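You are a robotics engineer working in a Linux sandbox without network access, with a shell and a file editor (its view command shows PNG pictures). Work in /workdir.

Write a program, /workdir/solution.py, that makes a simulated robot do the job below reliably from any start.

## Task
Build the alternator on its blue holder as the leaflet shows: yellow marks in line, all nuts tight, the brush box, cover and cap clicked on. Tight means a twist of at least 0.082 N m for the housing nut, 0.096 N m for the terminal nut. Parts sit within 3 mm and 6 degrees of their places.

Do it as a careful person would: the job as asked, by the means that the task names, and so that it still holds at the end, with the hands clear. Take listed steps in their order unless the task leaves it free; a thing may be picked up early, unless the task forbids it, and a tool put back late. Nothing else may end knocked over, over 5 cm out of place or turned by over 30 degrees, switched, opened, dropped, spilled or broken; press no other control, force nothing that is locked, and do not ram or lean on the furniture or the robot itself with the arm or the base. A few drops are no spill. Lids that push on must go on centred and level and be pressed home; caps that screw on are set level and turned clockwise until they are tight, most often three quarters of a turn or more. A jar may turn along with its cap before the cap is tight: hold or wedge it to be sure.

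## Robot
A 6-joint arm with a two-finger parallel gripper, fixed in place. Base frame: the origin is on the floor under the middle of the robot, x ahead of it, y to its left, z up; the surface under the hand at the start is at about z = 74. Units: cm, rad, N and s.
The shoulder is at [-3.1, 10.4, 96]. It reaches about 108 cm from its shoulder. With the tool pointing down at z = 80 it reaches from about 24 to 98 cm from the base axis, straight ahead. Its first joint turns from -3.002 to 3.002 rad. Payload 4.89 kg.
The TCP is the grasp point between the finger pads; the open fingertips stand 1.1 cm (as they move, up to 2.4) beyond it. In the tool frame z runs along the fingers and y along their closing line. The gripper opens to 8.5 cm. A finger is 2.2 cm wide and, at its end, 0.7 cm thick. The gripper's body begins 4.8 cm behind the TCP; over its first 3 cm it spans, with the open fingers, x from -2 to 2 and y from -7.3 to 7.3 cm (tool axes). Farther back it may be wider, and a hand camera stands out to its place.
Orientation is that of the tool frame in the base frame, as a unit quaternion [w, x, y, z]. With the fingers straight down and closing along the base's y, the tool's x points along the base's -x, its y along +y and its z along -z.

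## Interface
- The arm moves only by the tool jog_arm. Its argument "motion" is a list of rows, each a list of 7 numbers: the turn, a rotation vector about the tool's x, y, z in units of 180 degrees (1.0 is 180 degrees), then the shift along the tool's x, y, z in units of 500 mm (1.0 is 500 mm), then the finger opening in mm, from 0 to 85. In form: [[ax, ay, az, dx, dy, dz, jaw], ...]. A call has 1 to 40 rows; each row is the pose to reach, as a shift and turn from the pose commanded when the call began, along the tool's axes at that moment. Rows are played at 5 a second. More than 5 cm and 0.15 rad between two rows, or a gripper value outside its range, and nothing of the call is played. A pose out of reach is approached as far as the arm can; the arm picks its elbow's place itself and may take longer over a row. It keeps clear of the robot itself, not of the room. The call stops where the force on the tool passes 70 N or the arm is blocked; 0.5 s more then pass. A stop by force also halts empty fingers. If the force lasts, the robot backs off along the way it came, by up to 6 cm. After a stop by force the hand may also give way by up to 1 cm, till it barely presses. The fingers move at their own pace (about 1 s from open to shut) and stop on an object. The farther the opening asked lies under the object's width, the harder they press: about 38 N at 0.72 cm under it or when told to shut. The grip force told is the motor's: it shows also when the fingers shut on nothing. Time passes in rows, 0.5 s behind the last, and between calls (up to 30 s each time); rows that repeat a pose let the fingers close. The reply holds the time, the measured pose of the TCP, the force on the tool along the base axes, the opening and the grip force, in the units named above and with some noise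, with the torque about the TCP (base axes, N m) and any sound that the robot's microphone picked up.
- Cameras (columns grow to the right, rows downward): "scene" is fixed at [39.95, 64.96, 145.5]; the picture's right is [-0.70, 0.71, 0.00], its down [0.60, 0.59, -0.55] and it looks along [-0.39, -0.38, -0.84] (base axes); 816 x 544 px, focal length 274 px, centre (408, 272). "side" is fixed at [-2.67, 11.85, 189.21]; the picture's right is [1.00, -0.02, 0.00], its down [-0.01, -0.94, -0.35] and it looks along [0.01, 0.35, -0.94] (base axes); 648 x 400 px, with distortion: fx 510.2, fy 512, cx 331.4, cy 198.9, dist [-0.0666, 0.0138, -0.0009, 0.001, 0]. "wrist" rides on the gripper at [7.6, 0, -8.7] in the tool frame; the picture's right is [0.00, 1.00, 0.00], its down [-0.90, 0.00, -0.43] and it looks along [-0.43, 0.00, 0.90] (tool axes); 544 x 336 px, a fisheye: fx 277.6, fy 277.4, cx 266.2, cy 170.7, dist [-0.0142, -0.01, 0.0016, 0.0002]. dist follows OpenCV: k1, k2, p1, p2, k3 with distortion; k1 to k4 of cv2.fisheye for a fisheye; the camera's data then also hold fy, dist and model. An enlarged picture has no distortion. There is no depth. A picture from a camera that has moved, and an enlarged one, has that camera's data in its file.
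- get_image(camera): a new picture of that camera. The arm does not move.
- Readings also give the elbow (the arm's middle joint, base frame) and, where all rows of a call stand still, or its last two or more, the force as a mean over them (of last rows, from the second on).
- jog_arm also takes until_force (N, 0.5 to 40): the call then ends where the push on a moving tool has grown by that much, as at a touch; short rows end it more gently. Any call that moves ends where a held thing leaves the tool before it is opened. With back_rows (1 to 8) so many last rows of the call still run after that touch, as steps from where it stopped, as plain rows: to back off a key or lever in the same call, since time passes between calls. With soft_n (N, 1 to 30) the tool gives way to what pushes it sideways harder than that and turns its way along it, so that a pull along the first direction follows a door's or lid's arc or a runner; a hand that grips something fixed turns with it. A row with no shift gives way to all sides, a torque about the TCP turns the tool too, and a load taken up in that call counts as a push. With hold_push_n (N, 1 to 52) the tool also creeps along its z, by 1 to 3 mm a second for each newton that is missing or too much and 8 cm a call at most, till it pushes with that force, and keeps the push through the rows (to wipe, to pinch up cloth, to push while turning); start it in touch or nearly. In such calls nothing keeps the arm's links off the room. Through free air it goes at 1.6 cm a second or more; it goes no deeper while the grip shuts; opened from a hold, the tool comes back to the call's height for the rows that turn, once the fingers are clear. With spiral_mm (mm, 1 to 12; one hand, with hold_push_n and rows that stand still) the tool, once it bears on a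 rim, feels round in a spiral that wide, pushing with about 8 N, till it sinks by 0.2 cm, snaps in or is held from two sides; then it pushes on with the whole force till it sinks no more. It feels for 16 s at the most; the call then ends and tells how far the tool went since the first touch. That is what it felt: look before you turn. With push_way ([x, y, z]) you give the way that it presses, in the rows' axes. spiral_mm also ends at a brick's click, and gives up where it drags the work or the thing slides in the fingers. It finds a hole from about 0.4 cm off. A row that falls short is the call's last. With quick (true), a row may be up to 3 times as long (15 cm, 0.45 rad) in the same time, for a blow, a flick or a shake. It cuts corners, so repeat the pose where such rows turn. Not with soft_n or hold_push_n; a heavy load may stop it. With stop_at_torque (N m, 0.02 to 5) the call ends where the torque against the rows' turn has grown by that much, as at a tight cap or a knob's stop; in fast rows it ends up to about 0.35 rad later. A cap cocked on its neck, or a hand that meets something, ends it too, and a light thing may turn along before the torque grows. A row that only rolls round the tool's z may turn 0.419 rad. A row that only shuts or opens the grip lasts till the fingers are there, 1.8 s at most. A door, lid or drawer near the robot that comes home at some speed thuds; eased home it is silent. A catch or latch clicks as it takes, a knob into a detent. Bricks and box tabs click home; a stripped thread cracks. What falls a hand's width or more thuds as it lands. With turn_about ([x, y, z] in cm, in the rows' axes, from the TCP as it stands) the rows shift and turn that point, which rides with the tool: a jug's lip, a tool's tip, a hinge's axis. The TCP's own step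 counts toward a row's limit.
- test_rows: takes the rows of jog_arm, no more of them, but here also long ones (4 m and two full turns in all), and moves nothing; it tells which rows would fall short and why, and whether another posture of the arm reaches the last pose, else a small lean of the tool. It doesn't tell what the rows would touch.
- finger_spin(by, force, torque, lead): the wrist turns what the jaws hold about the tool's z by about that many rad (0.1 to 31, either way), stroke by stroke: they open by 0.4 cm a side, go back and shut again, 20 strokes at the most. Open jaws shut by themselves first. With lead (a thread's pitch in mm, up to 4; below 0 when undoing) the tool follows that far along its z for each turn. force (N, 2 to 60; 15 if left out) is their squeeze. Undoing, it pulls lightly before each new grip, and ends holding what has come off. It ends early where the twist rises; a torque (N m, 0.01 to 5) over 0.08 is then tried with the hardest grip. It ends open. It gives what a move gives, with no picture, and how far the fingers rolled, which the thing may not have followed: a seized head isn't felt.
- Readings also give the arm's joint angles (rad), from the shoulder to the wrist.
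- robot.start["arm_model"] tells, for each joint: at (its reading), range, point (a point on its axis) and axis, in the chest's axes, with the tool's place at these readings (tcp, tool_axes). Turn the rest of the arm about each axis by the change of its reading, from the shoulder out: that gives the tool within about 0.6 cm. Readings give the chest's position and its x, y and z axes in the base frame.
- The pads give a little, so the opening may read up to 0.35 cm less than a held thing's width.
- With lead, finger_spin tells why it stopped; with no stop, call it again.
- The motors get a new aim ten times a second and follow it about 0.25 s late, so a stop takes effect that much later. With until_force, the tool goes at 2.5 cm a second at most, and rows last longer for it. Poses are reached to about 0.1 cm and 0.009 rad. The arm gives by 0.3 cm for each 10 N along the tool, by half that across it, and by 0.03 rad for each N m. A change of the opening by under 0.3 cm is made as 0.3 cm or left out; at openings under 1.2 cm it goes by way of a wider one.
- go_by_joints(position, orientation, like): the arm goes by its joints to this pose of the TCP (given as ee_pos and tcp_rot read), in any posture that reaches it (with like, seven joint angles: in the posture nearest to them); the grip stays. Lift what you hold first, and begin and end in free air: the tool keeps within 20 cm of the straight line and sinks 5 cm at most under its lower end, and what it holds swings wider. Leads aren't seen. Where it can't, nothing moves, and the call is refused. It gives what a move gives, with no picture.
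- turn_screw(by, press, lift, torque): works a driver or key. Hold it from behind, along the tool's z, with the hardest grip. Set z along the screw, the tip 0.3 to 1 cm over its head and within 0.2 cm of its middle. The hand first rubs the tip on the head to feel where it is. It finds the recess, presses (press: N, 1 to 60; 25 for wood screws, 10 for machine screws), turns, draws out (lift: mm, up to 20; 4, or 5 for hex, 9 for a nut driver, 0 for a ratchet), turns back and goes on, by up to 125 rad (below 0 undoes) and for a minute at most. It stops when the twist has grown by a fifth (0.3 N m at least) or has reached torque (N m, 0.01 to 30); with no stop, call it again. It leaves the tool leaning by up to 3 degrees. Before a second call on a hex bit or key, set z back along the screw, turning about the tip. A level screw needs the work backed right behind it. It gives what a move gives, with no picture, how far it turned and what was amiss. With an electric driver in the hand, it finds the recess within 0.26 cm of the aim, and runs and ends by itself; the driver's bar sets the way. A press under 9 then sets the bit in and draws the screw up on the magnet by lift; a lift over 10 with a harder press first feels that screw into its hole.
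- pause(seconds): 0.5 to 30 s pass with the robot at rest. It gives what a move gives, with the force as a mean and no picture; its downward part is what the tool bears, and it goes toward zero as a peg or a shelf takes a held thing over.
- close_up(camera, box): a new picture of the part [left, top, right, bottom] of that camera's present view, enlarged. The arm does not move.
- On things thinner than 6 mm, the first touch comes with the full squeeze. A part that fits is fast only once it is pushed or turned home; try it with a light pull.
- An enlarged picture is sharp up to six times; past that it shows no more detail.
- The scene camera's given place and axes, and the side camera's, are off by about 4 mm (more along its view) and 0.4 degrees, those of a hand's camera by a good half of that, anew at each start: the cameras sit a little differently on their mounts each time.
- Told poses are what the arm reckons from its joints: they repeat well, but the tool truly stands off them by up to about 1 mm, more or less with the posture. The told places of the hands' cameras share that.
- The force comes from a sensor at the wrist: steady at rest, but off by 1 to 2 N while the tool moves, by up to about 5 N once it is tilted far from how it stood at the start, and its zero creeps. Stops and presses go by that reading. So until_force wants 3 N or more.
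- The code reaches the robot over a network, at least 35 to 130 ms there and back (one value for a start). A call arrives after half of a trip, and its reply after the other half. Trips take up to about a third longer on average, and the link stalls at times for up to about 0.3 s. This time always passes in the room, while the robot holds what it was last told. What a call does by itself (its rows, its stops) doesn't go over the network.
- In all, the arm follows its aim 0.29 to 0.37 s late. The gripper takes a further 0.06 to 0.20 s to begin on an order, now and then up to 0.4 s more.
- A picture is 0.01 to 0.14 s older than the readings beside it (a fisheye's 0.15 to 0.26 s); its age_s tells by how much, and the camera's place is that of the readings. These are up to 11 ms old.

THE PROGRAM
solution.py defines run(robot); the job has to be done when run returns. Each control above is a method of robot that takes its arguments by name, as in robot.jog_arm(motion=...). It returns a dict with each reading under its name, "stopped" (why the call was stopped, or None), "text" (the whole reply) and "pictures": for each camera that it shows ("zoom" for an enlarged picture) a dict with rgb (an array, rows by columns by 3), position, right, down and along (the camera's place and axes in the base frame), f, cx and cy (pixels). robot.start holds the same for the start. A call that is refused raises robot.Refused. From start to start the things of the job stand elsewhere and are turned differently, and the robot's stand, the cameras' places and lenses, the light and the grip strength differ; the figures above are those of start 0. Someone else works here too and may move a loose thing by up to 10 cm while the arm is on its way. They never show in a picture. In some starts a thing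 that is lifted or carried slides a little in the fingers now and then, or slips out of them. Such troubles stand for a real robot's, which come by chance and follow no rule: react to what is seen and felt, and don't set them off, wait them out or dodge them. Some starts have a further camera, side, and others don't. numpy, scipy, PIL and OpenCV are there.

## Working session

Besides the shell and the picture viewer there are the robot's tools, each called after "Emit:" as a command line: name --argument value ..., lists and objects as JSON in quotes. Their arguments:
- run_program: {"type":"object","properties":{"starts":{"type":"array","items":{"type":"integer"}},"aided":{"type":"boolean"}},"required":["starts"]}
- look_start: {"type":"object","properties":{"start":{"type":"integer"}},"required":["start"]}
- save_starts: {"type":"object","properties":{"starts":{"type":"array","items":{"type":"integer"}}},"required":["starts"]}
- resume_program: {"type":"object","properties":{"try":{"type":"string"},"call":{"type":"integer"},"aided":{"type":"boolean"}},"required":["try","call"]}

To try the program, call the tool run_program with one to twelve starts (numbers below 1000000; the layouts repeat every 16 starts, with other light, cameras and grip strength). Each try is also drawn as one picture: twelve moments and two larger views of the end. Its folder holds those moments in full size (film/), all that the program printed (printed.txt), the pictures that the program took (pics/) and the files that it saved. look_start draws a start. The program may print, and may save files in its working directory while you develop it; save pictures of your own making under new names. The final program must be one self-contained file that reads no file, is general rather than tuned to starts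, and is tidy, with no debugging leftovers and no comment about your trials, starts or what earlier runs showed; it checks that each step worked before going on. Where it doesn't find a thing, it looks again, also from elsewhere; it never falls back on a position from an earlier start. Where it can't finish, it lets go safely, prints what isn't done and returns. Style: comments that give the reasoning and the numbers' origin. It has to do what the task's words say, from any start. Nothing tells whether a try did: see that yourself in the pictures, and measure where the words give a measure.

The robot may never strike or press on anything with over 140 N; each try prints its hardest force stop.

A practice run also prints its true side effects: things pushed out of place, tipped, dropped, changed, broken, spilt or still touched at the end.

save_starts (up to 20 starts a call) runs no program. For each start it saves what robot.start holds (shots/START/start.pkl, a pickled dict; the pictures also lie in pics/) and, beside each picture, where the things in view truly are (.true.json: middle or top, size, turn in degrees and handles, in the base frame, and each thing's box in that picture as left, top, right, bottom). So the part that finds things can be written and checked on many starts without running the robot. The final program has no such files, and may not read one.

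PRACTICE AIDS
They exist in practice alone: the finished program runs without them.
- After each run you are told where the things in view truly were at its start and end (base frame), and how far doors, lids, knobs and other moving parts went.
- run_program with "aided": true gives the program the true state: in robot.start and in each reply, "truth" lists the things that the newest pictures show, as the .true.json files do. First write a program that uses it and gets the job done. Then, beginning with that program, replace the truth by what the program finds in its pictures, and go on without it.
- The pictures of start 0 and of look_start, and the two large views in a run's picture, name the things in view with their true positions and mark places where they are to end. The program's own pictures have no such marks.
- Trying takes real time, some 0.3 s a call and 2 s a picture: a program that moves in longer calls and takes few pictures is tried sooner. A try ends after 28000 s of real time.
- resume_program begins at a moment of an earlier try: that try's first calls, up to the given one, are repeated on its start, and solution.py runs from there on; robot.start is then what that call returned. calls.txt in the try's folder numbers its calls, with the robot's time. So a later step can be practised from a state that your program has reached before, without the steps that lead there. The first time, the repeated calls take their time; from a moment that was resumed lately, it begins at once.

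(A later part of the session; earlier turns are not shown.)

```bash
cd /workdir && cat src/e_part.py && cat src/f_scout.py
```

```text
# ------------------------------------------------------------------------------------------
# The parts: where the fingers take them and where they belong
# ------------------------------------------------------------------------------------------

class Grip:
    """Where the fingers take a part: its width there, their tips' height, and the hand's yaws."""

    def __init__(self, width, tips, yaws=(0.0,), at=(0, 0), spare=1.2):
        self.width, self.tips, self.yaws, self.at, self.spare = width, tips, yaws, at, spare

    def hand(self, yaw, lean=0.0):
        """The hand in the part's frame.  It leans about the closing line, so the pads stay flat on the part."""
        tips = hand_pose((*self.at, self.tips + 0.4 * abs(math.sin(lean))), yaw) @ Pose(R=turn([0, lean, 0]))
        # When leaning, the tips' low corner comes 0.4 cm from the part's middle, or it would miss a flat part.
        return tips @ Pose((0.7 * np.sign(lean), 0, -tip_reach(self.width)))


TERMINAL_WAY = math.atan2(TERMINAL[1], TERMINAL[0])
SQUARE = every(PI / 2)                      # between the four studs
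PAST_TERMINAL = every(PI, TERMINAL_WAY)     # the hand's narrow side towards the terminal stud

# The first grip is the one to build with; the others serve to fetch a part from an awkward place.
GRIPS = {
    "drive end housing": [Grip(4.5, 0.65, SQUARE, spare=1.0), Grip(0.56, 7.0, every(PI / 6), STUDS[0]),
                          Grip(0.56, 7.0, every(PI / 6), STUDS[2])],
    "large bearing": [Grip(3.5, 0.45)],
    # Too wide to span.  Its weight prises the fingers off its wall unless they reach far down the core.
    "stator": [Grip(1.25, 1.15, every(PI), (0, 4.36), spare=1.4)],
    "rotor": [Grip(1.2, 9.9, spare=2.0)],
    "small bearing": [Grip(2.8, 0.2)],
    "sleeve": [Grip(3.3, 0.2)],
    "slip ring housing": [Grip(2.9, 3.7, PAST_TERMINAL), Grip(0.57, 6.5, every(PI / 12), TERMINAL, spare=1.6)],
    "housing nut": [Grip(1.19, 0.25, [PI / 2], spare=1.0), Grip(1.19, 0.65, [PI / 2], spare=0.8)],
    "regulator": [Grip(1.39, 0.25)],
    "rectifier": [Grip(1.68, 1.2, every(PI / 6), TERMINAL)],
    "brush box": [Grip(3.7, 1.0, every(PI), (0, -0.71)),
                  Grip(2.28, 0.4, np.add.outer(every(PI, PI / 2), [-0.4, -0.2, 0, 0.2, 0.4]).ravel(), spare=1.0)],
    "cover": [Grip(3.37, 3.55, PAST_TERMINAL), Grip(3.37, 3.55, every(PI / 12))],
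    "bush": [Grip(2.08, 1.65)],
    "terminal nut": [Grip(1.41, 0.45, [PI / 2], spare=1.0)],          # high, to clear the cover's boss
    "cap": [Grip(1.49, 0.4)],
}

# Where a toppled part is taken: its width there, that point in its own frame, and the hand's yaw.
# It can be stood up by the first grip only, which closes across its axis.
TOPPLED_GRIPS = {
    "rotor": [(1.2, (0, 0, 12.0), 0), (7.4, (0, 0, 6.7), 0)],
    "sleeve": [(3.3, (0, 0, 0.42), 0)],
    "housing nut": [(1.37, (0, 0, 0.55), 0), (1.11, (0, 0, 0.55), PI / 2)],
    "regulator": [(3.4, (0, 0, 0.45), 0)],
    "brush box": [(3.7, (0, -0.71, 0.85), 0)],
    "bush": [(2.08, (0, 0, 1.9), 0)],
    "terminal nut": [(1.63, (0, 0, 0.45), 0), (0.9, (0, 0, 0.45), PI / 2)],
    "cap": [(1.49, (0, 0, 0.8), 0), (1.5, (0, 0, 0.76), PI / 2)],
}

# Where each part belongs: the height of its foot over the holder's, its place, how it may be
# turned (for round parts: the hand's yaw), and from how high above it is lowered.
SEATS = {
    "drive end housing": (3.6, (0, 0), [0.0], 3.0),
    "large bearing": (4.05, (0, 0), SQUARE, 2.0),
    "stator": (5.55, (0, 0), SQUARE, 8.5),
    "rotor": (1.05, (0, 0), SQUARE, 9.0),
    "small bearing": (10.5, (0, 0), SQUARE, 5.0),
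    "sleeve": (10.55, (0, 0), SQUARE, 5.0),
    "slip ring housing": (8.47, (0, 0), [0.0], 7.0),
    "housing nut": (12.02, None, None, 3.0),
    "regulator": (12.03, REGULATOR_AT, every(PI), 1.8),
    "rectifier": (12.03, (0, 0), [0.0], 8.2),
    "brush box": (13.1, (0, 0), [0.0], 2.6),
    "cover": (12.03, (0, 0), [0.0], 4.2),
    "bush": (14.0, TERMINAL, PAST_TERMINAL, 6.2),
    "terminal nut": (16.3, TERMINAL, None, 4.0),
    "cap": (17.48, TERMINAL, PAST_TERMINAL, 3.0),
}


class Part:
    def __init__(self, name, pose=None):
        self.name, self.pose = name, pose
        self.shape = SHAPES[name]
        self.built = False
        self.stud, self.tight = None, False     # of a nut
        self.lost = False                       # whether it had to be searched for, and so may lie any way up
        self.missed = []                        # places where a close look did not find it, or no grip would do
        self.bumped = []                        # poses of the hand in which the fingers did not get it

    def refuted(self):
        """A place that has failed twice is not the part's, whatever it seems."""
        return [p for p in self.missed if sum(norm(p - q) < 1.5 for q in self.missed) > 1]

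    def bumps(self, hand):
        """How often the hand has failed in about that pose, or in the one turned by half a turn."""
        return sum(norm(hand.p - old.p) < 0.7 and abs(np.diag(hand.R.T @ old.R)).min() > 0.96 for old in self.bumped)

    def grips(self):
        if not self.shape.tilt:
            return GRIPS[self.name]
        places = [(width, self.shape.rest.out(point), yaw) for width, point, yaw in TOPPLED_GRIPS[self.name]]
        return [Grip(width, max(0.15, z - 1.0), every(PI, yaw), (x, y), spare=min(1.6, WIDE_OPEN - width))
                for width, (x, y, z), yaw in places]

    def tipped(self):
        """Its shape once the hand has tipped it towards upright."""
        return self.shape.tilt and self.shape.halfway or SHAPES[self.name]

    def in_the_way(self, grip, points):
        """Whether the part's own studs, or the body of a toppled rotor, would meet those points of the hand."""
        own = SHAPES[self.name].columns(Pose())
        if self.shape.tilt:
            return gap(self.shape.rest.into(points), own[own[:, 2] > 2]) < 0.2
        return gap(points, own[(own[:, 3] > grip.tips + 3) & (np.linalg.norm(own[:, :2] - grip.at, axis=1) > 1)]) < 0.4

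    def columns(self):
        return self.shape.columns(self.pose)

    def footprint(self, margin):
        """Circles round it.  The taller it is, the farther its image spreads in slanting views."""
        columns = self.columns()
        return np.c_[columns[:, :2], columns[:, 2] + margin + 0.15 * np.minimum(columns[:, 3] - self.pose.p[2], 5)]

    def alike(self):
        """All the poses in which it stands just the same."""
        return [self.pose @ Pose.level((0, 0, 0), a) for a in every(self.shape.period or PI / 12)]

    def stand_ins(self):
        """Level poses about the middle of a small part that lies awkwardly, each with what speaks against it.

        Upright fingers can pinch it as if it lay so; best low down, and along the line about which it tilts."""
        if self.shape.period or self.shape.size > 2.5:
            return []
        half = self.shape.height / 2
        return [(Pose.level(self.pose.out([0, 0, half]) + (up - half) * UP, a),
                 1.5 * up + 2 * abs(self.pose.R[:, 2] @ heading(a + PI / 2)))
                for up in (0.0, 0.15, 0.3, 0.45) for a in every(PI / 18)]


# ------------------------------------------------------------------------------------------
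# Scouting: the holder, the camera's true place, the parts and all else on the bench
# ------------------------------------------------------------------------------------------

SURVEY_HEIGHT = 34.0    # clear of the leaflet, which is 26 cm tall
LEAFLET_SAFE = 28.0


class Scout:
    """Arm and eye, with what they know of the bench."""

    def __init__(self, robot):
        self.robot = robot
        self.arm = Arm(robot)
        self.eye = Eye(robot, self.arm)
        self.bench = 74.0       # as the task tells, until the fingers have felt it
        self.holder = Part("holder")
        self.parts = [Part(name) for name in LOOKS for _ in range(4 if name == "housing nut" else 1)]
        # Columns for all that is no part of this job.  Until it is charted, it may be anywhere.
        self.others = np.array([[0.0, 0.0, 200.0, self.bench + LEAFLET_SAFE]])
        self.spots = self.wood = None
        self.held = self.in_hand = None     # the part in the fingers, and its pose in the tool frame

    def standing(self, but=None):
        return [part for part in [self.holder] + self.parts if part.pose and part not in (but, self.held)]

    def columns(self, but=None):
        return np.vstack([self.others] + [part.columns() for part in self.standing(but)])

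    def obstacles(self):
        """The columns, and the bench itself as one more, which may be passed a little nearer."""
        return np.vstack([self.columns(), [0.0, 0.0, 200.0, self.bench - 0.5]])

    def plan(self, goal, then=()):
        load = self.in_hand.out(self.held.shape.underside()) if self.held else np.zeros((0, 3))
        # What slides in the fingers sags, the more the farther it sticks out.
        load = np.vstack([load, load + np.outer(0.5 * np.linalg.norm(load[:, :2], axis=1), UP)])
        # Someone may have moved a loose part by 10 cm: long ways keep that far from the tall ones if they can.
        doubts = [[*part.pose.p[:2], 16.0, part.pose.p[2] + part.shape.height] for part in self.standing()
                  if part.shape.height > 8 and not part.built and norm((goal.p - self.arm.aim.p)[:2]) > 20]
        return (doubts and self.arm.plan(goal, np.vstack([self.obstacles(), doubts]), load, then)
                or self.arm.plan(goal, self.obstacles(), load, then))

    def go(self, goal):
        self.arm.follow(self.plan(goal))

    def go_to_any(self, goals):
        """To the first of the goals that the arm has a way to.  Tells whether there was one."""
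        for goal in goals:
            path = self.arm.reaches(goal) and self.plan(goal)
            if path:
                self.arm.follow(path)
                return True
        return False

    def drawn_back(self, hand, opening=WIDE_OPEN):
        """The hand, drawn back along its fingers while there is room and then raised, until it is 2 cm clear."""
        points, columns = hand_points(round(opening, 1), 1.5), self.obstacles()
        for _ in range(30):
            back = hand @ Pose((0, 0, -1.0))
            if (lift_needed(hand.out(points), columns) < 0.05 or self.arm.spare_reach(back) < 0.5
                    or gap(back.out(points), columns) < min(1.5, gap(hand.out(points), columns)) - 0.1):
                break
            hand = back
        return hand.raised(lift_needed(hand.out(points), columns))

    def find_holder(self):
        arm, pictures = self.arm, self.robot.start["pictures"]
        for swing in (0.7, -1.4, 0.7):
            for spot in itertools.islice(blue_spots(pictures, arm.shoulder, self.bench), 3):
                hand = arm.rolled(spot + SURVEY_HEIGHT * UP, 1.3)
                if self.go_to_any([hand.shifted(4 * hand.R[:, 0])]):
                    view = self.eye.look(spot, 19)
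                    score, pose = find(self.holder.shape, [view], spot, 8.0)
                    note("holder", self.holder, pose, view, score)  #D
                    if score > 0.6:
                        self.holder.pose = pose
                        return
            # The arm itself may have hidden it from the fixed cameras.
            self.go_to_any([self.lookout(55, arm.polar(arm.tool.p)[1] + swing, 0.0)])
            pictures = {name: self.robot.get_image(camera=name)["pictures"][name] for name in pictures}
        raise Trouble("the blue holder was not found")

    def lookout(self, radius, bearing, roll):
        foot = (self.arm.shoulder + radius * heading(bearing)) * [1, 1, 0]
        return self.arm.rolled(foot + (self.bench + SURVEY_HEIGHT) * UP, roll)

    def look_over(self, spots, roll):
        """Views of all those spots of the bench, from as few places as will do."""
        arm = self.arm
        middle = arm.polar(spots.mean(0))[1]
        hands = [self.lookout(r, middle + a, roll) for r in (49, 58, 67, 76) for a in np.arange(-1.0, 1.01, 0.1)]
        sees = np.array([self.eye.takes_in(hand, spots) for hand in hands])
        chosen, todo = [], sees.any(0)
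        while todo.sum() > 0.015 * len(spots):
            # Spots that few places show come first, or they would each need one of their own.
            best = np.argmax((sees[:, todo] / sees[:, todo].sum(0)).sum(1))
            chosen.append(hands[best])
            todo &= ~sees[best]
        chosen.sort(key=lambda hand: arm.polar(hand.p)[1])
        if chosen and norm(chosen[0].p - arm.tool.p) > norm(chosen[-1].p - arm.tool.p):
            chosen.reverse()
        arm.jaw, views = WIDE_OPEN, []
        for hand in chosen:
            r, bearing = arm.polar(hand.p)
            if self.go_to_any([hand, self.lookout(r + 8, bearing, roll)]):
                views += self.eye.look_around()
        for k, view in enumerate(views): dump(f"s{CALLS[0]:04d}_{k:02d}", view)  #D
        if not views:
            raise Trouble("the bench could not be looked over")
        return views

    def taken(self, but=None):
        """Circles in which no missing part need be looked for."""
        # The rotor's body stands high enough for a small part to lie beneath it.
        return np.vstack([[[*self.holder.pose.out([x, 0, 0])[:2], 5.4] for x in (-4, 0, 4)]]
                         + [[[*part.pose.p[:2], 1.5]] if part.name == "rotor" else part.footprint(0.35)
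                            for part in self.standing(but)])

    def read_bench(self, views):
        chart = Chart(views, self.holder.pose, self.spots, self.wood)
        for part in self.parts:
            part.pose = None
        for part in self.parts:
            _, part.pose = chart.pick(part.name, [part.shape], self.taken())
        known = np.vstack([self.taken()] + [part.footprint(1.2) for part in self.standing()])
        others = chart.obstacles(known)
        # Beyond the bench's front edge no wood shows either, but nothing stands there.
        self.others = others[np.linalg.norm(others[:, :2] - self.arm.shoulder[:2], axis=1) > 24]
        say("missing", [part.name for part in self.parts if not part.pose])  #D

    def survey(self):
        self.find_holder()
        # The kit is laid out within an arm's length of its holder.
        spots = self.holder.pose.out([(x, y, 0) for x in range(-45, 46, 3) for y in range(-28, 31, 3)])
        self.spots = spots[[24 < self.arm.polar(spot)[0] < 104 for spot in spots]]
        views = self.look_over(self.spots, 1.3)
        self.wood = wood_tint(views, self.spots)
        self.read_bench(views)
        self.calibrate()
        for view in views:
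            view.correct(self.eye.fix)
        self.read_bench(views)
        for part in self.parts:
            if not part.pose:       # if it stays hidden, it is looked for again when its turn comes
                self.search_on_bench(part, self.spots)

    def perched(self, part):
        """Whether it lies on something else than the bare bench.  The holder's plate is 0.57 cm thick."""
        return part.pose.p[2] > self.bench + 0.45 or part.pose.tilt > 0.06

    def look_from_sides(self, point, radius, height):
        """Two pictures of a place, from opposite sides."""
        arm, views = self.arm, []
        arm.jaw = WIDE_OPEN
        for roll in sorted((-1.4, 1.4), key=lambda roll: abs(roll - arm.roll(arm.tool))):
            hand = arm.rolled([*point[:2], height], roll)
            if self.go_to_any([self.drawn_back(hand.shifted(-back * hand.R[:, 0])) for back in (3, 6, 0)]):
                arm.rest()
                views.append(self.eye.look(point, radius))
        return views

    def search_on_things(self, part, last):
        """Looks for a part on whatever stands under the pose from which it fell.  Tells whether it lies there."""
        size, columns = SHAPES[part.name].size, self.columns(but=part)
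        under = columns[np.linalg.norm(columns[:, :2] - last.p[:2], axis=1) < columns[:, 2] + size + 2]
        top = min(under[:, 3].max(initial=0.0), max(last.p[2] + 0.3, self.bench + 1.5))
        if top < self.bench + 0.3:
            return False
        part.pose = Pose.level([*last.p[:2], top], last.yaw)
        views = self.look_from_sides(np.r_[last.p[:2], (top + self.bench) / 2 + 1], 7 + size, top + 7 + 1.5 * size)
        for k, view in enumerate(views): dump(f"p{CALLS[0]:04d}_{k}", view, part=part.name, last=(last.p, last.R), heights=(self.bench, top))  #D
        others = [other.pose.p for other in self.standing(part) if other.name == part.name] + part.refuted()
        found = []
        for radius, shape in itertools.product((2.5, 7.0), postures(part.name, SLANTED)):
            if all(score < 0.65 for score, *_ in found):
                fits = find_anyhow(shape, views, last, radius, (self.bench, top))
                found += [(score, pose, shape) for score, pose in fits
                          if pose.p[2] > self.bench - 0.35 and all(norm(pose.p - p) > 1.0 for p in others)]
        score, pose, shape = max(found, key=lambda entry: entry[0], default=(0.0, None, None))
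        for k, view in enumerate(views): pose and note(f"perch{k}", type("P", (), dict(name=part.name, shape=shape)), pose, view, score, quiet=k)  #D
        if score < 0.35:
            return False
        close = pose.p[2] + shape.height + 3 + 1.2 * size
        views = self.look_from_sides(pose.out(shape.middle), size + 1.2, close) or views
        shape = shape if pose.tilt > 0.7 or shape.tilt else SHAPES[part.name]
        score, pose = best_of(shape, [fit(shape, pose.raised(high), views, (0.2, 0.2, 0.3, 0.1, 0.1, 0.1))
                                      for high in (0.0, 0.25, -0.25)], views)
        # Most things come to rest level, and an outline says little about a tilt round its own axis.
        middle, levels = pose.out(shape.middle), []
        for posture, high in itertools.product(postures(part.name), (0.0, 0.25, -0.25)):
            foot = middle + (high - posture.middle[2]) * UP
            foot[2] = foot[2] if foot[2] > self.bench + 0.35 else self.bench
            levels.append((*find(posture, views, foot, 0.3 + norm(posture.middle[:2])), posture))
        say("levels", round(score, 2), round(pose.tilt, 2), shape.tilt, [(round(s, 2), round(p.p[2] - self.bench, 2), round(q.tilt, 2)) for s, p, q in levels])  #D
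        # At a false height, the outline of a part on its head can mimic an upright one.
        score, pose, shape = max([(score - 0.05, pose, shape)] + levels,
                                 key=lambda entry: entry[0] - 0.1 * (entry[2].tilt == PI))
        for k, view in enumerate(views): note(f"perchclose{k}", type("P", (), dict(name=part.name, shape=shape)), pose, view, score, quiet=k)  #D
        # The rings of the parts beneath lend a small outline up to 0.5 of false support, a large one far less.
        if score < (0.4 if size > 4 else 0.53):
            return False
        part.shape, part.pose = shape if shape.tilt else SHAPES[part.name], pose
        return True

    def search_on_bench(self, part, spots):
        """Looks for a part on those spots of the bench, from two sides.  Tells whether it lies there."""
        taken, views = np.vstack([self.taken(but=part)] + [[*p[:2], 1.5] for p in part.refuted()]), []
        for roll in (-1.3, 1.3):
            views += self.look_over(spots, roll)
            shape, pose = Chart(views, self.holder.pose, spots, self.wood).pick(part.name, postures(part.name), taken)
            say("search", part.name, shape.tilt, pose and (pose.p, pose.yaw))  #D
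            if pose:
                charted, part.shape, part.pose = not part.pose, shape, pose
                if charted:     # as an unknown thing, which it is no longer
                    own = part.footprint(1.2)
                    self.others = self.others[(cdist(self.others[:, :2], own[:, :2]) > own[:, 2]).all(1)]
                return True
        return False

    def search_for(self, part):
        """Looks for a part that is not where it was: under that place, round it, then everywhere."""
        # One that a search has shown before, but a close look has not found level, may lean on something.
        leaning, part.lost = part.lost, True
        if part.pose:
            last, steps = part.pose, np.arange(-12.0, 12.1, 3.0)
            foot = last.p * [1, 1, 0] + self.bench * UP
            if (leaning or self.perched(part)) and self.search_on_things(part, last):
                return
            part.pose = Pose.level(foot, last.yaw)
            if self.search_on_bench(part, foot + [(x, y, 0) for x in steps for y in steps if math.hypot(x, y) < 13.5]):
                return
        if not (self.search_on_bench(part, self.spots) or self.search_on_things(part, self.holder.pose.raised(18))):
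            raise GiveUp(f"the {part.name} was not found")

    def calibrate(self):
        """Finds the holder's exact pose, and how the camera really sits on the hand."""
        arm, holder = self.arm, self.holder
        views = []
        # Opposite rolls tell the camera's offset, two heights its aim, two distances its roll.
        for roll, height, back in ((2.35, 12, 0), (0.8, 24, -4), (-0.8, 12, 4), (-2.35, 24, 2)):
            hand = arm.rolled(holder.pose.p + height * UP, roll)
            self.go(self.drawn_back(hand.shifted(hand.R[:, 0] * (back - 4))))
            arm.rest()
            views.append(self.eye.look(holder.pose.p + 3 * UP, 9.0))
        # Pictures do not tell the camera's height over the fingertips; a touch on the ring does.
        arm.jaw = 0.0
        around = np.vstack([self.columns(but=holder), holder.columns()[holder.columns()[:, 3] > self.bench + 3.7]])
        spots = [holder.pose @ hand_pose(3.48 * heading(a) + (3.52 + tip_reach(0)) * UP, yaw)
                 for a in every(PI / 4) for yaw in every(PI / 4)]
        spot = max(filter(arm.reaches, spots), key=lambda spot: gap(spot.out(hand_points(0.0)), around)
                   - 0.1 * abs(arm.roll(spot) - arm.roll(arm.tool)))
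        self.go(spot.raised(2.0))
        if arm.feel(spot.raised(-1.0), 4.0, 0.15):
            raise GiveUp("the holder's ring was not felt")
        self.bench = holder.pose.p[2] + arm.tool.p[2] - spot.p[2]
        arm.move(spot.raised(4.0))
        # Only its two unlike pins tell the holder's ends apart, so both ways round are tried.
        fits = []
        for flip in (0.0, PI):
            pose, fix = Pose.level([*holder.pose.p[:2], self.bench], holder.pose.yaw + flip), Pose()
            for view in views:
                view.correct(fix)
            for windows in ((0.8, 0.5, 0.3, 0.2, 0.12), (0.1, 0.07, 0.05, 0.04)):
                pose, fix = fit(holder.shape, pose, views, (1, 1, 0.01, 0.003, 0.003, 0.1), windows, fix=fix)
            fits.append((mean_support(holder.shape, pose, views), pose, fix))
        score, holder.pose, self.eye.fix = max(fits, key=lambda entry: entry[0])
        say("calibrated", [round(entry[0], 3) for entry in fits], holder.pose.p, holder.pose.yaw, self.eye.fix.p, rotvec(self.eye.fix.R))  #D
        if score < 0.5:
            raise GiveUp("the holder could not be measured")
```

```bash
cd /workdir && ls runs | tail -30; ls runs/048_start138 runs/048_start132; cat runs/048_start138/printed.txt; cat runs/048_start132/printed.txt; cat dev/offw.py; cat dev/r10.py
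```

```text
041_start126
041_start127
046_start72
046_start73
046_start74
046_start75
046_start76
046_start77
046_start78
046_start79
047_start80
047_start81
047_start82
047_start83
047_start84
047_start85
047_start86
047_start87
048_start128
048_start129
048_start130
048_start131
048_start132
048_start133
048_start134
048_start135
048_start136
048_start137
048_start138
048_start139
runs/048_start132:
calls.txt
film
film.png
pics
printed.txt
solution.py

runs/048_start138:
calls.txt
film
film.png
pics
printed.txt
solution.py
Done: drive end housing.
Done: large bearing.
Done: stator.
Done: rotor.
Done: small bearing.
Done: sleeve.
Done: slip ring housing.
Done: housing nut.
Done: regulator.
Done: rectifier.
Done: brush box.
Trying again: the part slipped out of the fingers.
Done: cover.
Trying again: the part slipped out of the fingers.
Trying again: the fingers cannot get at what seems to be the bush.
Trying again: the fingers cannot get at what seems to be the bush.
Trying again: the fingers cannot get at what seems to be the bush.
Trying again: the fingers cannot get at what seems to be the bush.
Trying again: the fingers cannot get at what seems to be the bush.
Trying again: the fingers did not get the bush.
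Trying again: the fingers cannot get at what seems to be the bush.
Trying again: the fingers did not get the bush.
Stopped, as the bush would not go in.  Not done: bush, cap, terminal nut.
Trying again: the rotor is not where it was.
Trying again: the fingers cannot get at what seems to be the sleeve.
Trying again: the sleeve is not where it was.
Trying again: the fingers cannot get at what seems to be the sleeve.
Trying again: the sleeve is not where it was.
Trying again: the sleeve is not where it was.
Trying again: the fingers cannot get at what seems to be the sleeve.
Trying again: the fingers did not get the sleeve.
Trying again: the fingers cannot get at what seems to be the sleeve.
Trying again: the sleeve is not where it was.
Stopped, as the sleeve would not go in.  Not done: slip ring housing, drive end housing, cover, stator, rectifier, rotor, regulator, bush, brush box, large bearing, sleeve, small bearing, housing nut, housing nut, housing nut, housing nut, cap, terminal nut.
# offline builder from a checkpoint: w = world('045_start67', 743)
import sys; sys.path.insert(0,'/workdir/dev')
from off import *
exec(open('/workdir/dev/dbg.py').read())
say=lambda *a: print(*a)
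def world(run, call, cls=None):
    class R: start=pickle.load(open('/workdir/shots/15/start.pkl','rb')); test_rows=staticmethod(lambda motion: dict(text=''))
    st=eval(__import__('re').sub(r'<<run_path>[^<>]*>','None',open(glob.glob(f'/workdir/runs/{run}/state_{call:04d}*')[0]).read()), dict(inf=math.inf, np=np, array=np.array))
    w=restore(cls or Builder,R,st); w.arm.tool=w.arm.aim
    if w.others.shape[1]==4 and SHAPES['cap'].columns(Pose()).shape[1]==5: w.others=np.c_[w.others,np.zeros(len(w.others))]
    return w
import random
TRUE = {"stator": "wound stator", "rotor": "small rotor", "sleeve": "bearing sleeve", "rectifier": "small rectifier", "regulator": "blue regulator", "bush": "terminal bush", "cover": "end cover", "cap": "terminal cap"}
class Dropper(Builder):
    armed = False
    def go(self, goal):
        if self.armed and self.held:
            self.armed = False
            arm, part, path = self.arm, self.held, self.plan(goal)
            k = self.rng.choice([0, 1, self.rng.randint(2, len(path)), self.rng.randint(2, len(path)), len(path) - 2, len(path)])
            if k: arm.follow(path[:k])
            arm.rest()
            arm.fingers(self.grip.width + 0.4)
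            say("DROP", part.name, "row", k, "of", len(path), "at", self.holder.pose.into((arm.tool @ self.in_hand).p))
            arm.fingers(self.grip.width - HARD_GRIP); arm.rest()
            r = self.robot.get_image(camera="scene"); t = r.get("truth") or []; t = t["things"] if isinstance(t, dict) else t
            say("TRUE", [(self.holder.pose.into(x["centre"]).round(1).tolist(), x.get("tilt")) for x in t if x["name"] == TRUE.get(part.name, part.name)])
            raise Trouble("dropped on purpose")
        super().go(goal)
    def fetch(self, part, seats):
        super().fetch(part, seats)
        if part not in self.dropped:
            self.dropped.append(part)
            self.armed = self.rng.random() < {"drive end housing": 0.6, "stator": 0.9, "rotor": 0.75}.get(part.name, 0.7)
            if part.name == "cover" and self.rng.random() < 0.6:
                self.armed = False; self.bias = self.bias @ Pose.level((0, 0, 0), self.rng.choice([-0.06, 0.05])); say("COVER SPUN")
    def assemble(self, names):
        for name in names:
            try:
                super().assemble([name])
            except GiveUp as reason:
                say("FAILED", name, reason)
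                if name in list(SEATS)[:7]: raise
                self.leave()
                for part in self.parts:
                    if part.name == name and not part.built: part.built = True
    def fasten(self, name, studs):
        for stud in studs[:2]:
            nut = self.part(name)
            self.persist(nut, functools.partial(self.start_nut, nut, stud))
            if name == "housing nut": self.leave_nut(nut)
            else: self.persist(nut, functools.partial(self.run_down, nut))
def run(robot):
    robot = Spy(robot)
    w = Dropper(robot); w.rng = random.Random(int(robot.start["pictures"]["wrist"]["rgb"].sum())); w.dropped = []
    try:
        w.build()
    except (Trouble, GiveUp, robot.Refused) as reason:
        print(f"Stopped, as {reason}.")
    w.leave()
```

```bash
cd /workdir && cat src/d_arm.py && sed -n 1,140p src/b_shapes.py
```

```text
# ------------------------------------------------------------------------------------------
# The arm: paths, guarded moves and the fingers
# ------------------------------------------------------------------------------------------

WIDE_OPEN = 8.5
ROW_SHIFT, ROW_TURN = 4.5, 0.14     # a little under the 5 cm and 0.15 rad that a row may take
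ROLL_LIMIT = 2.85                   # the last joint ends at 3.05 rad
HARD_GRIP = 0.8                     # this far under a thing's width the fingers press with all of 38 N
# The joints move in steps, so the readings scatter this much round the commanded pose.
SCATTER = np.diag([0.035, 0.035, 0.035, 0.0025, 0.0025, 0.004]) ** 2
LINK_SKIN = 5.0 * np.array([-UP] + [heading(a) - 0.5 * UP for a in every(PI / 3)])      # links are 9 cm thick


def hand_pose(p, yaw):
    """Fingers straight down.  The camera looks along heading(yaw); they close across it."""
    return Pose(p, turn(yaw * UP) @ np.diag([-1.0, 1.0, -1.0]))


def hand_yaw(pose):
    return Pose(R=pose.R * [-1, 1, -1]).yaw


@functools.lru_cache(maxsize=None)
def hand_points(opening, step=0.7):
    """Points all over fingers, knuckles, palm, wrist and what it carries, in the tool frame."""
    tip, half = tip_reach(opening), opening / 2

    def steps(a, b):
        return np.linspace(a, b, 1 + math.ceil(abs(b - a) / step))

    def frame(x0, x1, y0, y1, z):
        return ([(x, y, z) for x in steps(x0, x1) for y in (y0, y1, -y0, -y1)]
                + [(x, side * y, z) for x in (x0, x1) for y in steps(y0, y1) for side in (-1, 1)])

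    # Cuts through a finger, from its root to its tip: z, half its width, its inner and outer y.
    cuts = np.array([(-9.5, 2.0, 0.0, 5.5), (-6.2, 2.0, 0.0, 6.3 + half / 4), (tip - 4.6, 2.0, half, half + 3.1),
                     (tip - 4.0, 2.0, half, half + 2.6), (tip - 3.4, 1.4, half, half + 2.0),
                     (tip - 2.2, 1.1, half, half + 1.0), (tip, 1.1, half, half + 0.8)])
    points = []
    for z in np.r_[steps(-9.5, tip), cuts[:, 0]]:
        wide, inner, outer = (np.interp(z, cuts[:, 0], cuts[:, k]) for k in (1, 2, 3))
        points += frame(-wide, wide, inner, outer, z)
    for z, r in ((-6.5, 3.8), (-9.0, 4.0), (-12.0, 4.6), (-16.0, 5.0), (-20.0, 5.5), (-25.0, 6.5)):
        points += [r * heading(a / r) + z * UP for a in steps(0, 2 * PI * r)]
    for z in (-7.8, -12.0):     # the camera on its bracket, and the box opposite to it
        points += [(x, y, z) for x in steps(3.7, 10.4) for y in steps(-2.6, 2.6)]
        points += [(x, y, z) for x in steps(-5.7, -3.7) for y in steps(-1.9, 1.9)]
    return np.unique(np.round(points, 2), axis=0)


def beside(points, columns):
    """The columns (x, y, radius, top) near the points, and each point's distance from their walls."""
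    low, high, reach = points[:, :2].min(0), points[:, :2].max(0), columns[:, 2:3] + 2.0
    near = ((columns[:, :2] > low - reach) & (columns[:, :2] < high + reach)).all(1)
    columns = columns[near & (columns[:, 3] > points[:, 2].min() - 2.0)]
    return columns, cdist(points[:, :2], columns[:, :2]) - columns[:, 2]


def gap(points, columns):
    """How near the points come to any of the columns, up to 2 cm."""
    columns, aside = beside(points, columns)
    return float(np.maximum(aside, points[:, 2:] - columns[:, 3]).min(initial=2.0))


def lift_needed(points, columns):
    """How far the points must rise to pass the columns by 2 cm."""
    columns, aside = beside(points, columns)
    return float((columns[:, 3] + 2.0 - points[:, 2:])[aside < 2.0].max(initial=0.0))


class Arm:
    def __init__(self, robot):
        self.robot = robot
        self.snapped = False                            # whether a click was heard since this was cleared
        self.read(robot.start)
        self.aim, self.doubt = self.tool, SCATTER       # the commanded pose, and its covariance
        self.jaw = WIDE_OPEN                            # the opening asked for
        self.shoulder = np.array(robot.start["chest position"]) + robot.start["arm_model"]["point"][0]

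    def read(self, reply):
        w, x, y, z = reply["tcp_rot"]
        self.tool = Pose(reply["ee_pos"], Rotation.from_quat([x, y, z, w]).as_matrix())
        self.opening = reply["grip_width"]
        self.force = np.array(reply.get("mean force", reply["ft_force"]), float)
        self.torque = np.array(reply["wrist_torque"], float)
        self.stopped = reply["stopped"] or ""
        self.snapped |= "snap" in str(reply.get("heard", ""))
        self.heard = str(reply.get("heard", ""))  #D
        self.short = any(key.startswith("out of reach") for key in reply)

    # From the arm model: the wrist's centre lies 24.2 cm behind the TCP, 13.33 cm beside the
    # arm's plane and 9.97 cm from the forearm's end; upper arm and forearm are 42.5 and 39.2 cm long.

    def _wrist(self, p, way):
        """For fingers at p that point along `way`: the tool's x at no roll, and the forearm's end."""
        wrist = p - 24.2 * way - self.shoulder
        first = math.atan2(wrist[1], wrist[0]) - math.asin(min(1.0, 13.33 / norm(wrist[:2])))
        across = heading(first + PI / 2)
        link = np.cross(across, way)
        link /= norm(link)
        return link, wrist + 9.97 * link - 13.33 * across

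    def roll(self, pose):
        """The last joint's angle at that pose."""
        link, _ = self._wrist(pose.p, pose.R[:, 2])
        return math.atan2(np.cross(link, pose.R[:, 0]) @ pose.R[:, 2], link @ pose.R[:, 0])

    def rolled(self, p, roll, way=-UP):
        x = turn(roll * way) @ self._wrist(np.asarray(p, float), way)[0]
        return Pose(p, np.array([x, np.cross(way, x), way]).T)

    def spare_reach(self, pose):
        return 80.5 - norm(self._wrist(pose.p, pose.R[:, 2])[1])

    def links(self, pose):
        """Points on the underside of wrist and forearm, which hang low when the hand leans."""
        link, end = self._wrist(pose.p, pose.R[:, 2])
        wrist, across = pose.out([0, 0, -24.2]) - self.shoulder, np.cross(UP, end) / norm(end[:2])
        along = (norm(end) ** 2 + 42.5 ** 2 - 39.2 ** 2) / (2 * norm(end))
        elbow = (along * end + math.sqrt(max(0.0, 42.5 ** 2 - along ** 2)) * np.cross(end, across)) / norm(end)
        axis = np.vstack([np.linspace(wrist - 2 * link, wrist + 9.97 * link, 4),
                          np.linspace(wrist + 9.97 * link, end - 2 * across, 5), np.linspace(end, elbow, 10)])
        return (self.shoulder + axis[:, None] + LINK_SKIN).reshape(-1, 3)

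    def reaches(self, pose):
        return self.spare_reach(pose) > 0 and abs(self.roll(pose)) < ROLL_LIMIT

    def polar(self, p):
        x, y, _ = p - self.shoulder
        return math.hypot(x, y), math.atan2(y, x)

    def _rows(self, poses, jaws):
        back = self.aim.inverse()
        steps = [back @ pose for pose in poses]
        return [[*map(float, rotvec(step.R) / PI), *map(float, step.p / 50), 10.0 * float(jaw)]
                for step, jaw in zip(steps, jaws)]

    def _track(self, aim):
        """Rows count from the commanded pose, which is not told: a Kalman filter follows it."""
        swing = np.eye(6)
        swing[:3, 3:] = np.cross(np.eye(3), aim.p - self.aim.p).T
        self.aim, self.doubt = aim, swing @ self.doubt @ swing.T + 0.03 * SCATTER
        if norm(self.force[:2]) < 2.5 and self.force[2] < 3.0:      # nothing bends the arm
            gain = self.doubt @ np.linalg.inv(self.doubt + SCATTER)
            step = gain @ np.r_[self.tool.p - aim.p, rotvec(self.tool.R @ aim.R.T)]
            self.aim = Pose(aim.p + step[:3], turn(step[3:]) @ aim.R)
            self.doubt = self.doubt - gain @ self.doubt

    def _lose_track(self):
        """After the robot has steered by itself.  It gives by 0.03 cm for each newton."""
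        self.aim, self.doubt = self.tool.shifted(-0.03 * max(self.force[2], 0) * UP), 25 * SCATTER

    def _send(self, poses, jaws, **how):
        self.read(self.robot.jog_arm(motion=self._rows(poses, jaws), **how))
        way = poses[-1].p - self.aim.p
        if "on the row's line" in self.stopped and norm(way) > 0.01:
            self._track(Pose(self.aim.p + way * ((self.tool.p - self.aim.p) @ way) / (way @ way), poses[-1].R))
        elif self.stopped or self.short or "hold_push_n" in how:
            self._lose_track()
        else:
            self._track(poses[-1])
        if "left the tool" in self.stopped:
            raise Trouble("the part slipped out of the fingers")
        return not (self.stopped or self.short)

    def play(self, poses, **how):
        """Plays poses as rows.  Tells whether all were played."""
        while poses:
            poses = self.line(self.aim, poses[0], 4.95, 0.149) + poses[1:]
            if not self._send(poses[:40], [self.jaw] * 40, **how):
                return False
            poses = poses[40:]
        return True

    @staticmethod
    def line(start, goal, shift=ROW_SHIFT, angle=ROW_TURN):
        way, spin = goal.p - start.p, rotvec(goal.R @ start.R.T)
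        n = max(1, math.ceil(norm(way) / shift), math.ceil(norm(spin) / angle))
        return [Pose(start.p + way * k / n, turn(spin * k / n) @ start.R) for k in range(1, n + 1)]

    def move(self, goal, shift=ROW_SHIFT):
        """Straight through free air."""
        self.follow(self.line(self.aim, goal, shift))

    def feel(self, goal, force=5.0, shift=0.25):
        """Straight to the goal or to a touch.  Tells whether it got there."""
        return self.play(self.line(self.aim, goal, shift, 0.05), until_force=force)

    def press(self, force, rows=6, **how):
        self.play([self.aim] * rows, hold_push_n=force, **how)

    def rest(self, seconds=0.5):
        self.read(self.robot.pause(seconds=seconds))

    def fingers(self, opening):
        self.jaw = min(WIDE_OPEN, max(0.0, opening))
        self.play([self.aim] * 2)

    @staticmethod
    def rolls(start, angle):
        """Rows that only roll, and so may turn by 0.419 rad each.  Clockwise from above is positive."""
        n = max(1, math.ceil(abs(angle) / 0.41))
        return [start @ Pose.level((0, 0, 0), angle * k / n) for k in range(1, n + 1)]

    def stroke(self, angle, **how):
        """Rolls with the fingers shut.  Tells whether it went all the way."""
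        return self._send(self.rolls(self.aim, angle), [self.jaw] * 40, **how)

    def regrip(self, goal, wide, tight):
        """Opens, shifts and rolls to the goal, and shuts again."""
        roll = self.roll(self.aim)
        start = self.rolled(goal.p, roll)
        rolls = self.rolls(start, self.roll(goal) - roll)
        self.jaw = tight
        # The arm follows 0.3 s late: one row at rest lets it arrive before the fingers do.
        return self._send([self.aim, start] + rolls + [rolls[-1]] * 2, [wide] * (len(rolls) + 3) + [tight])

    def route(self, goal, columns, points, near, far, swing):
        """A path round the base, between the radii near and far, that rises just enough to clear the columns.

        A far end is left or approached at a slant, by that swing in bearing."""
        ends = []
        for pose in (self.aim, goal):
            r, bearing = self.polar(pose.p)
            ends.append(np.r_[r, bearing, self.roll(pose), turn(-bearing * UP) @ pose.R[:, 2]])
        out = [np.r_[np.clip(end[0], near, far), end[1] + swing * (end[0] > far), end[2:]] for end in ends]
        track = [ends[0]]
        for a, b in zip([ends[0]] + out, out + [ends[1]]):
            change = np.abs(b - a)
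            n = math.ceil(max(math.hypot(change[0], change[1] * max(a[0], b[0])) / 3.2,
                              (abs(b[1] - a[1] - b[2] + a[2]) + norm(change[3:])) / 0.125) - 1e-6)
            track += [a + (b - a) * k / n for k in range(1, n + 1)]
        poses = []
        for r, bearing, roll, *way in track:
            p = (self.shoulder + r * heading(bearing)) * [1, 1, 0] + min(self.aim.p[2], goal.p[2]) * UP
            pose = self.rolled(p, roll, turn(bearing * UP) @ way / norm(way))
            poses.append(pose.raised(max(lift_needed(pose.out(points), columns),
                                         lift_needed(self.links(pose), columns) - 1.5)))
        need = np.array([self.aim.p[2]] + [pose.p[2] for pose in poses] + [goal.p[2]])
        # One hump; each height is taken a step early and left a step late, as the arm cuts corners.
        need = np.maximum(np.maximum(need[:-2], need[2:]), need[1:-1])
        heights = np.minimum(np.maximum.accumulate(need), np.maximum.accumulate(need[::-1])[::-1])
        path, last = [], self.aim
        for pose, z in zip(poses, heights):
            pose = pose.raised(z - pose.p[2])
            path += self.line(last, pose, 4.8, 0.145)
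            last = pose
        return path + self.line(last, goal, 3.0)

    def passable(self, path):
        """The stretch is reckoned here; whether the robot is in its own way, only the robot knows."""
        if min(map(self.spare_reach, path)) < min(0.0, self.spare_reach(self.aim)) - 0.3:
            return False
        places = [self.polar(pose.p) for pose in path]
        if all(r > 52 and abs(bearing) < 2.4 for r, bearing in places) and all(pose.R[2, 2] < -0.99 for pose in path):
            return True
        rows = np.array(self._rows(path[::-math.ceil(len(path) / 40)][::-1], [self.jaw] * 40))
        # The test takes turns literally, so past 180 degrees they must go on instead of flipping over.
        for last, row in zip(rows, rows[1:]):
            if last[:3] @ row[:3] < -0.25:
                row[:3] *= 1 - 2 / norm(row[:3])
        return "would fall short" not in self.robot.test_rows(motion=rows.tolist())["text"]

    def plan(self, goal, columns, load=np.zeros((0, 3)), then=()):
        """A path to the goal from which the poses `then` can be reached too, or None."""
        points = np.vstack([hand_points(round(self.jaw, 1), 1.5), hand_points(round(self.opening, 1), 1.5), load])
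        for detour in ((0, 200, 0), (45, 200, 0), (55, 200, 0), (50, 68, 0), (50, 68, 0.3), (50, 68, -0.3)):
            path = self.route(goal, columns, points, *detour)
            if self.passable(path + list(then)):
                return path + [goal]
        return None

    def follow(self, path):
        if path is None:
            raise Trouble("there is no way for the arm")
        if not self.play(path):
            raise Trouble(f"the arm did not get through: {self.stopped or 'out of reach'}")


class Eye:
    """The wrist camera."""

    def __init__(self, robot, arm):
        self.robot, self.arm = robot, arm
        picture = robot.start["pictures"]["wrist"]
        self.lens = {key: picture[key] for key in ("f", "fy", "cx", "cy", "dist")}
        self.size = np.array(picture["rgb"].shape[1::-1])
        self.mount = arm.tool.inverse() @ camera_pose(picture)
        self.fix = Pose()

    def look(self, point, radius):
        """An enlarged picture of all that lies within `radius` of a point."""
        q = (self.arm.tool @ self.mount).into(point)
        off = math.atan2(norm(q[:2]), q[2])
        bent = off * (1 + sum(k * off ** (2 * n + 2) for n, k in enumerate(self.lens["dist"])))
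        middle = bent * q[:2] / max(norm(q[:2]), 1e-9) * [self.lens["f"], self.lens["fy"]]
        middle = np.clip(middle + [self.lens["cx"], self.lens["cy"]], 10, self.size - 10)
        # Past six times, an enlargement shows nothing more.
        half = max(self.lens["f"] * math.atan(radius / norm(q)), self.size[0] / 12)
        half = np.minimum(half, np.minimum(middle, self.size - middle))
        return self.enlarge([*(middle - half), *(middle + half)])

    def enlarge(self, box):
        picture = self.robot.close_up(camera="wrist", box=[int(round(v)) for v in box])["pictures"]["zoom"]
        return View(picture, self.arm.tool, self.arm.opening, self.fix)

    def look_around(self):
        """Two overlapping pictures of the upper two thirds of the view, which the fingers leave free."""
        width, height = self.size
        return [self.enlarge([width * left, 0, width * (left + 0.48), height * 0.68]) for left in (0.08, 0.43)]

    def takes_in(self, hand, points):
        """Which points `look_around` would show well from that pose of the hand."""
        x, y, z = (hand @ self.mount).into(points).T
        return (np.abs(x) < 0.72 * z) & (y > -0.58 * z) & (y < 0.08 * z)


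# ------------------------------------------------------------------------------------------
# Outlines: the edges of each part that show in a picture
# ------------------------------------------------------------------------------------------

class Shape:
    """Edge points with their tangents, and the upright tubes that may hide them."""

    tilt, rest = 0.0, Pose()                    # it stands upright, so this is the part's own frame
    on_bench = (1.0, 1.0, 0.08, 0, 0, 0.2)      # how far a first guess may be off: it is level, its height known

    def __init__(self, spacing, period=2 * PI):
        self.spacing = spacing
        self.period = period            # the turn after which it looks the same; 0 if round
        self.points, self.tangents = np.zeros((0, 3)), np.zeros((0, 3))
        self.walls, self.solids, self.bulk = [], [], []

    def _add(self, points, tangents):
        self.points = np.vstack([self.points, points])
        self.tangents = np.vstack([self.tangents, tangents])
        return self

    def ring(self, r, z, at=(0, 0), middle=0.0, span=2 * PI):
        n = max(math.ceil(r * span / self.spacing), math.ceil(2 * span))
        a = middle + span * ((np.arange(n) + 0.5) / n - 0.5)
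        return self._add(np.c_[at[0] + r * np.cos(a), at[1] + r * np.sin(a), np.full(n, z)],
                         np.c_[-np.sin(a), np.cos(a), np.zeros(n)])

    def line(self, a, b):
        way = np.subtract(b, a)
        n = math.ceil(norm(way) / self.spacing)
        return self._add(a + np.outer((np.arange(n) + 0.5) / n, way), np.tile(way / norm(way), (n, 1)))

    def lines(self, corners, z, closed=True):
        for a, b in zip(corners, corners[1:] + corners[:closed]):
            self.line((*a, z), (*b, z))
        return self

    def frame(self, corners):
        for a, b in zip(corners, corners[1:] + corners[:1]):
            self.line(a, b)
        return self

    def wall(self, r, low, high, at=(0, 0)):
        """An upright cylinder, of which the two flanks show."""
        heights = np.linspace(low, high, max(3, math.ceil((high - low) / self.spacing / 1.5)))
        self.walls.append((np.array(at, float), r, heights))
        return self

    def solid(self, r, low, high, at=(0, 0), bore=-1.0):
        self.solids.append((np.array(at, float), r, bore, low, high))
        if bore < 3.0:
            return self.column(r, high, at)
        # The fingers fit into so wide a bore: only its wall and its floor are in their way.
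        for a in every(0.6 * (r - bore) / r):
            self.column(0.55 * (r - bore), high, (r + bore) / 2 * heading(a))
        return self.column(r, low, at)

    def column(self, r, top, at=(0, 0)):
        """Room that the hand has to keep out of."""
        self.bulk.append((at[0], at[1], r, top))
        return self

    def middle(self):
        return (self.points.min(0) + self.points.max(0)) / 2

    def size(self):
        return float(np.linalg.norm(self.points - self.middle, axis=1).max())

    @property
    def height(self):
        return max(top for *_, top in self.bulk)

    def columns(self, pose):
        bulk = np.array(self.bulk)
        tops = pose.out(bulk[:, [0, 1, 3]])
        return np.c_[tops[:, :2], bulk[:, 2], tops[:, 2]]

    def underside(self):
        return np.array([[x, y, 0] + r * heading(k * PI / 4) for x, y, r, _ in self.bulk for k in range(8)])

    def seen_from(self, eye):
        """The edge points that the part itself leaves free to an eye in its own frame."""
        points, tangents = [self.points], [self.tangents]
        for at, r, z in self.walls:
            way = eye[:2] - at
            for side in (-1, 1):
                a = math.atan2(way[1], way[0]) + side * math.acos(min(1.0, r / norm(way)))
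                points.append(np.c_[np.tile(at + r * heading(a)[:2], (len(z), 1)), z])
                tangents.append(np.tile(UP, (len(z), 1)))
        points, tangents = np.vstack(points), np.vstack(tangents)
        way = (eye - points) / np.linalg.norm(eye - points, axis=1, keepdims=True)
        slope, free = way[:, :2], np.ones(len(points), bool)
        for at, r, bore, low, high in self.solids:
            # The sight line is within the tube's height from `first` to `last` cm along it.
            ends = (np.array([[low], [high]]) - points[:, 2]) / (way[:, 2] + 1e-9)
            first, last = np.maximum(ends.min(0), 0.06), ends.max(0)
            foot = points[:, :2] - at
            nearest = np.clip(-(foot * slope).sum(1) / ((slope ** 2).sum(1) + 1e-9),
                              first, np.maximum(first, last))
            off = [np.linalg.norm(foot + slope * t[:, None], axis=1) for t in (nearest, first, last)]
            free &= ~((last > first) & (off[0] < r - 0.01) & (np.maximum(off[1], off[2]) > bore + 0.01))
        return points[free], tangents[free]


class Toppled(Shape):
    """A part that was spun about its axis, then tilted with its top towards +x.  This frame is level, under it."""

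    def __init__(self, upright, tilt, spin=0.0):
        super().__init__(upright.spacing, upright.period if tilt == PI else 2 * PI)
        self.upright, self.tilt, self.spin = upright, tilt, spin
        self.skin = np.array([[*at, z] + r * heading(a) for at, r, _, low, high in upright.solids
                              for z in np.linspace(low, high, 2 + int(high - low)) for a in every(PI / 6)])
        self.rest = self.leaning(tilt)
        self.points = self.rest.out(upright.points)
        for x, y, z in self.rest.out(self.skin):
            self.column(0.4, z, (x, y))
        # So near the bench the hand can swing by a quarter turn only: what is upside down first goes on its side.
        self.halfway = Toppled(upright, PI / 2, spin) if tilt == PI else None

    def leaning(self, tilt):
        """The part's own frame when it touches the bench at that tilt, with its foot where it is now."""
        R = turn([0, tilt, 0]) @ turn(self.spin * UP)
        return Pose((-self.upright.height / 2 * math.sin(self.tilt), 0, -(self.skin @ R[2]).min()), R)

    def seen_from(self, eye):
        points, tangents = self.upright.seen_from(self.rest.into(eye))
        return self.rest.out(points), tangents @ self.rest.R.T


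STUD_ANGLES = np.radians([45.0, 135.0, -141.9, -38.1])
STUDS = [6.155 * heading(a)[:2] for a in STUD_ANGLES]
TERMINAL = np.array([3.345, -1.355])    # the copper stud; the rectifier's peg mirrors it
PEG = TERMINAL * [-1, 1]
REGULATOR_AT = np.array([0.0, -3.64])
FIN_EDGES = [(k - 1.5) * 0.298 + side for k in range(4) for side in (-0.05, 0.05)]      # on the regulator


def holder_shape():
```

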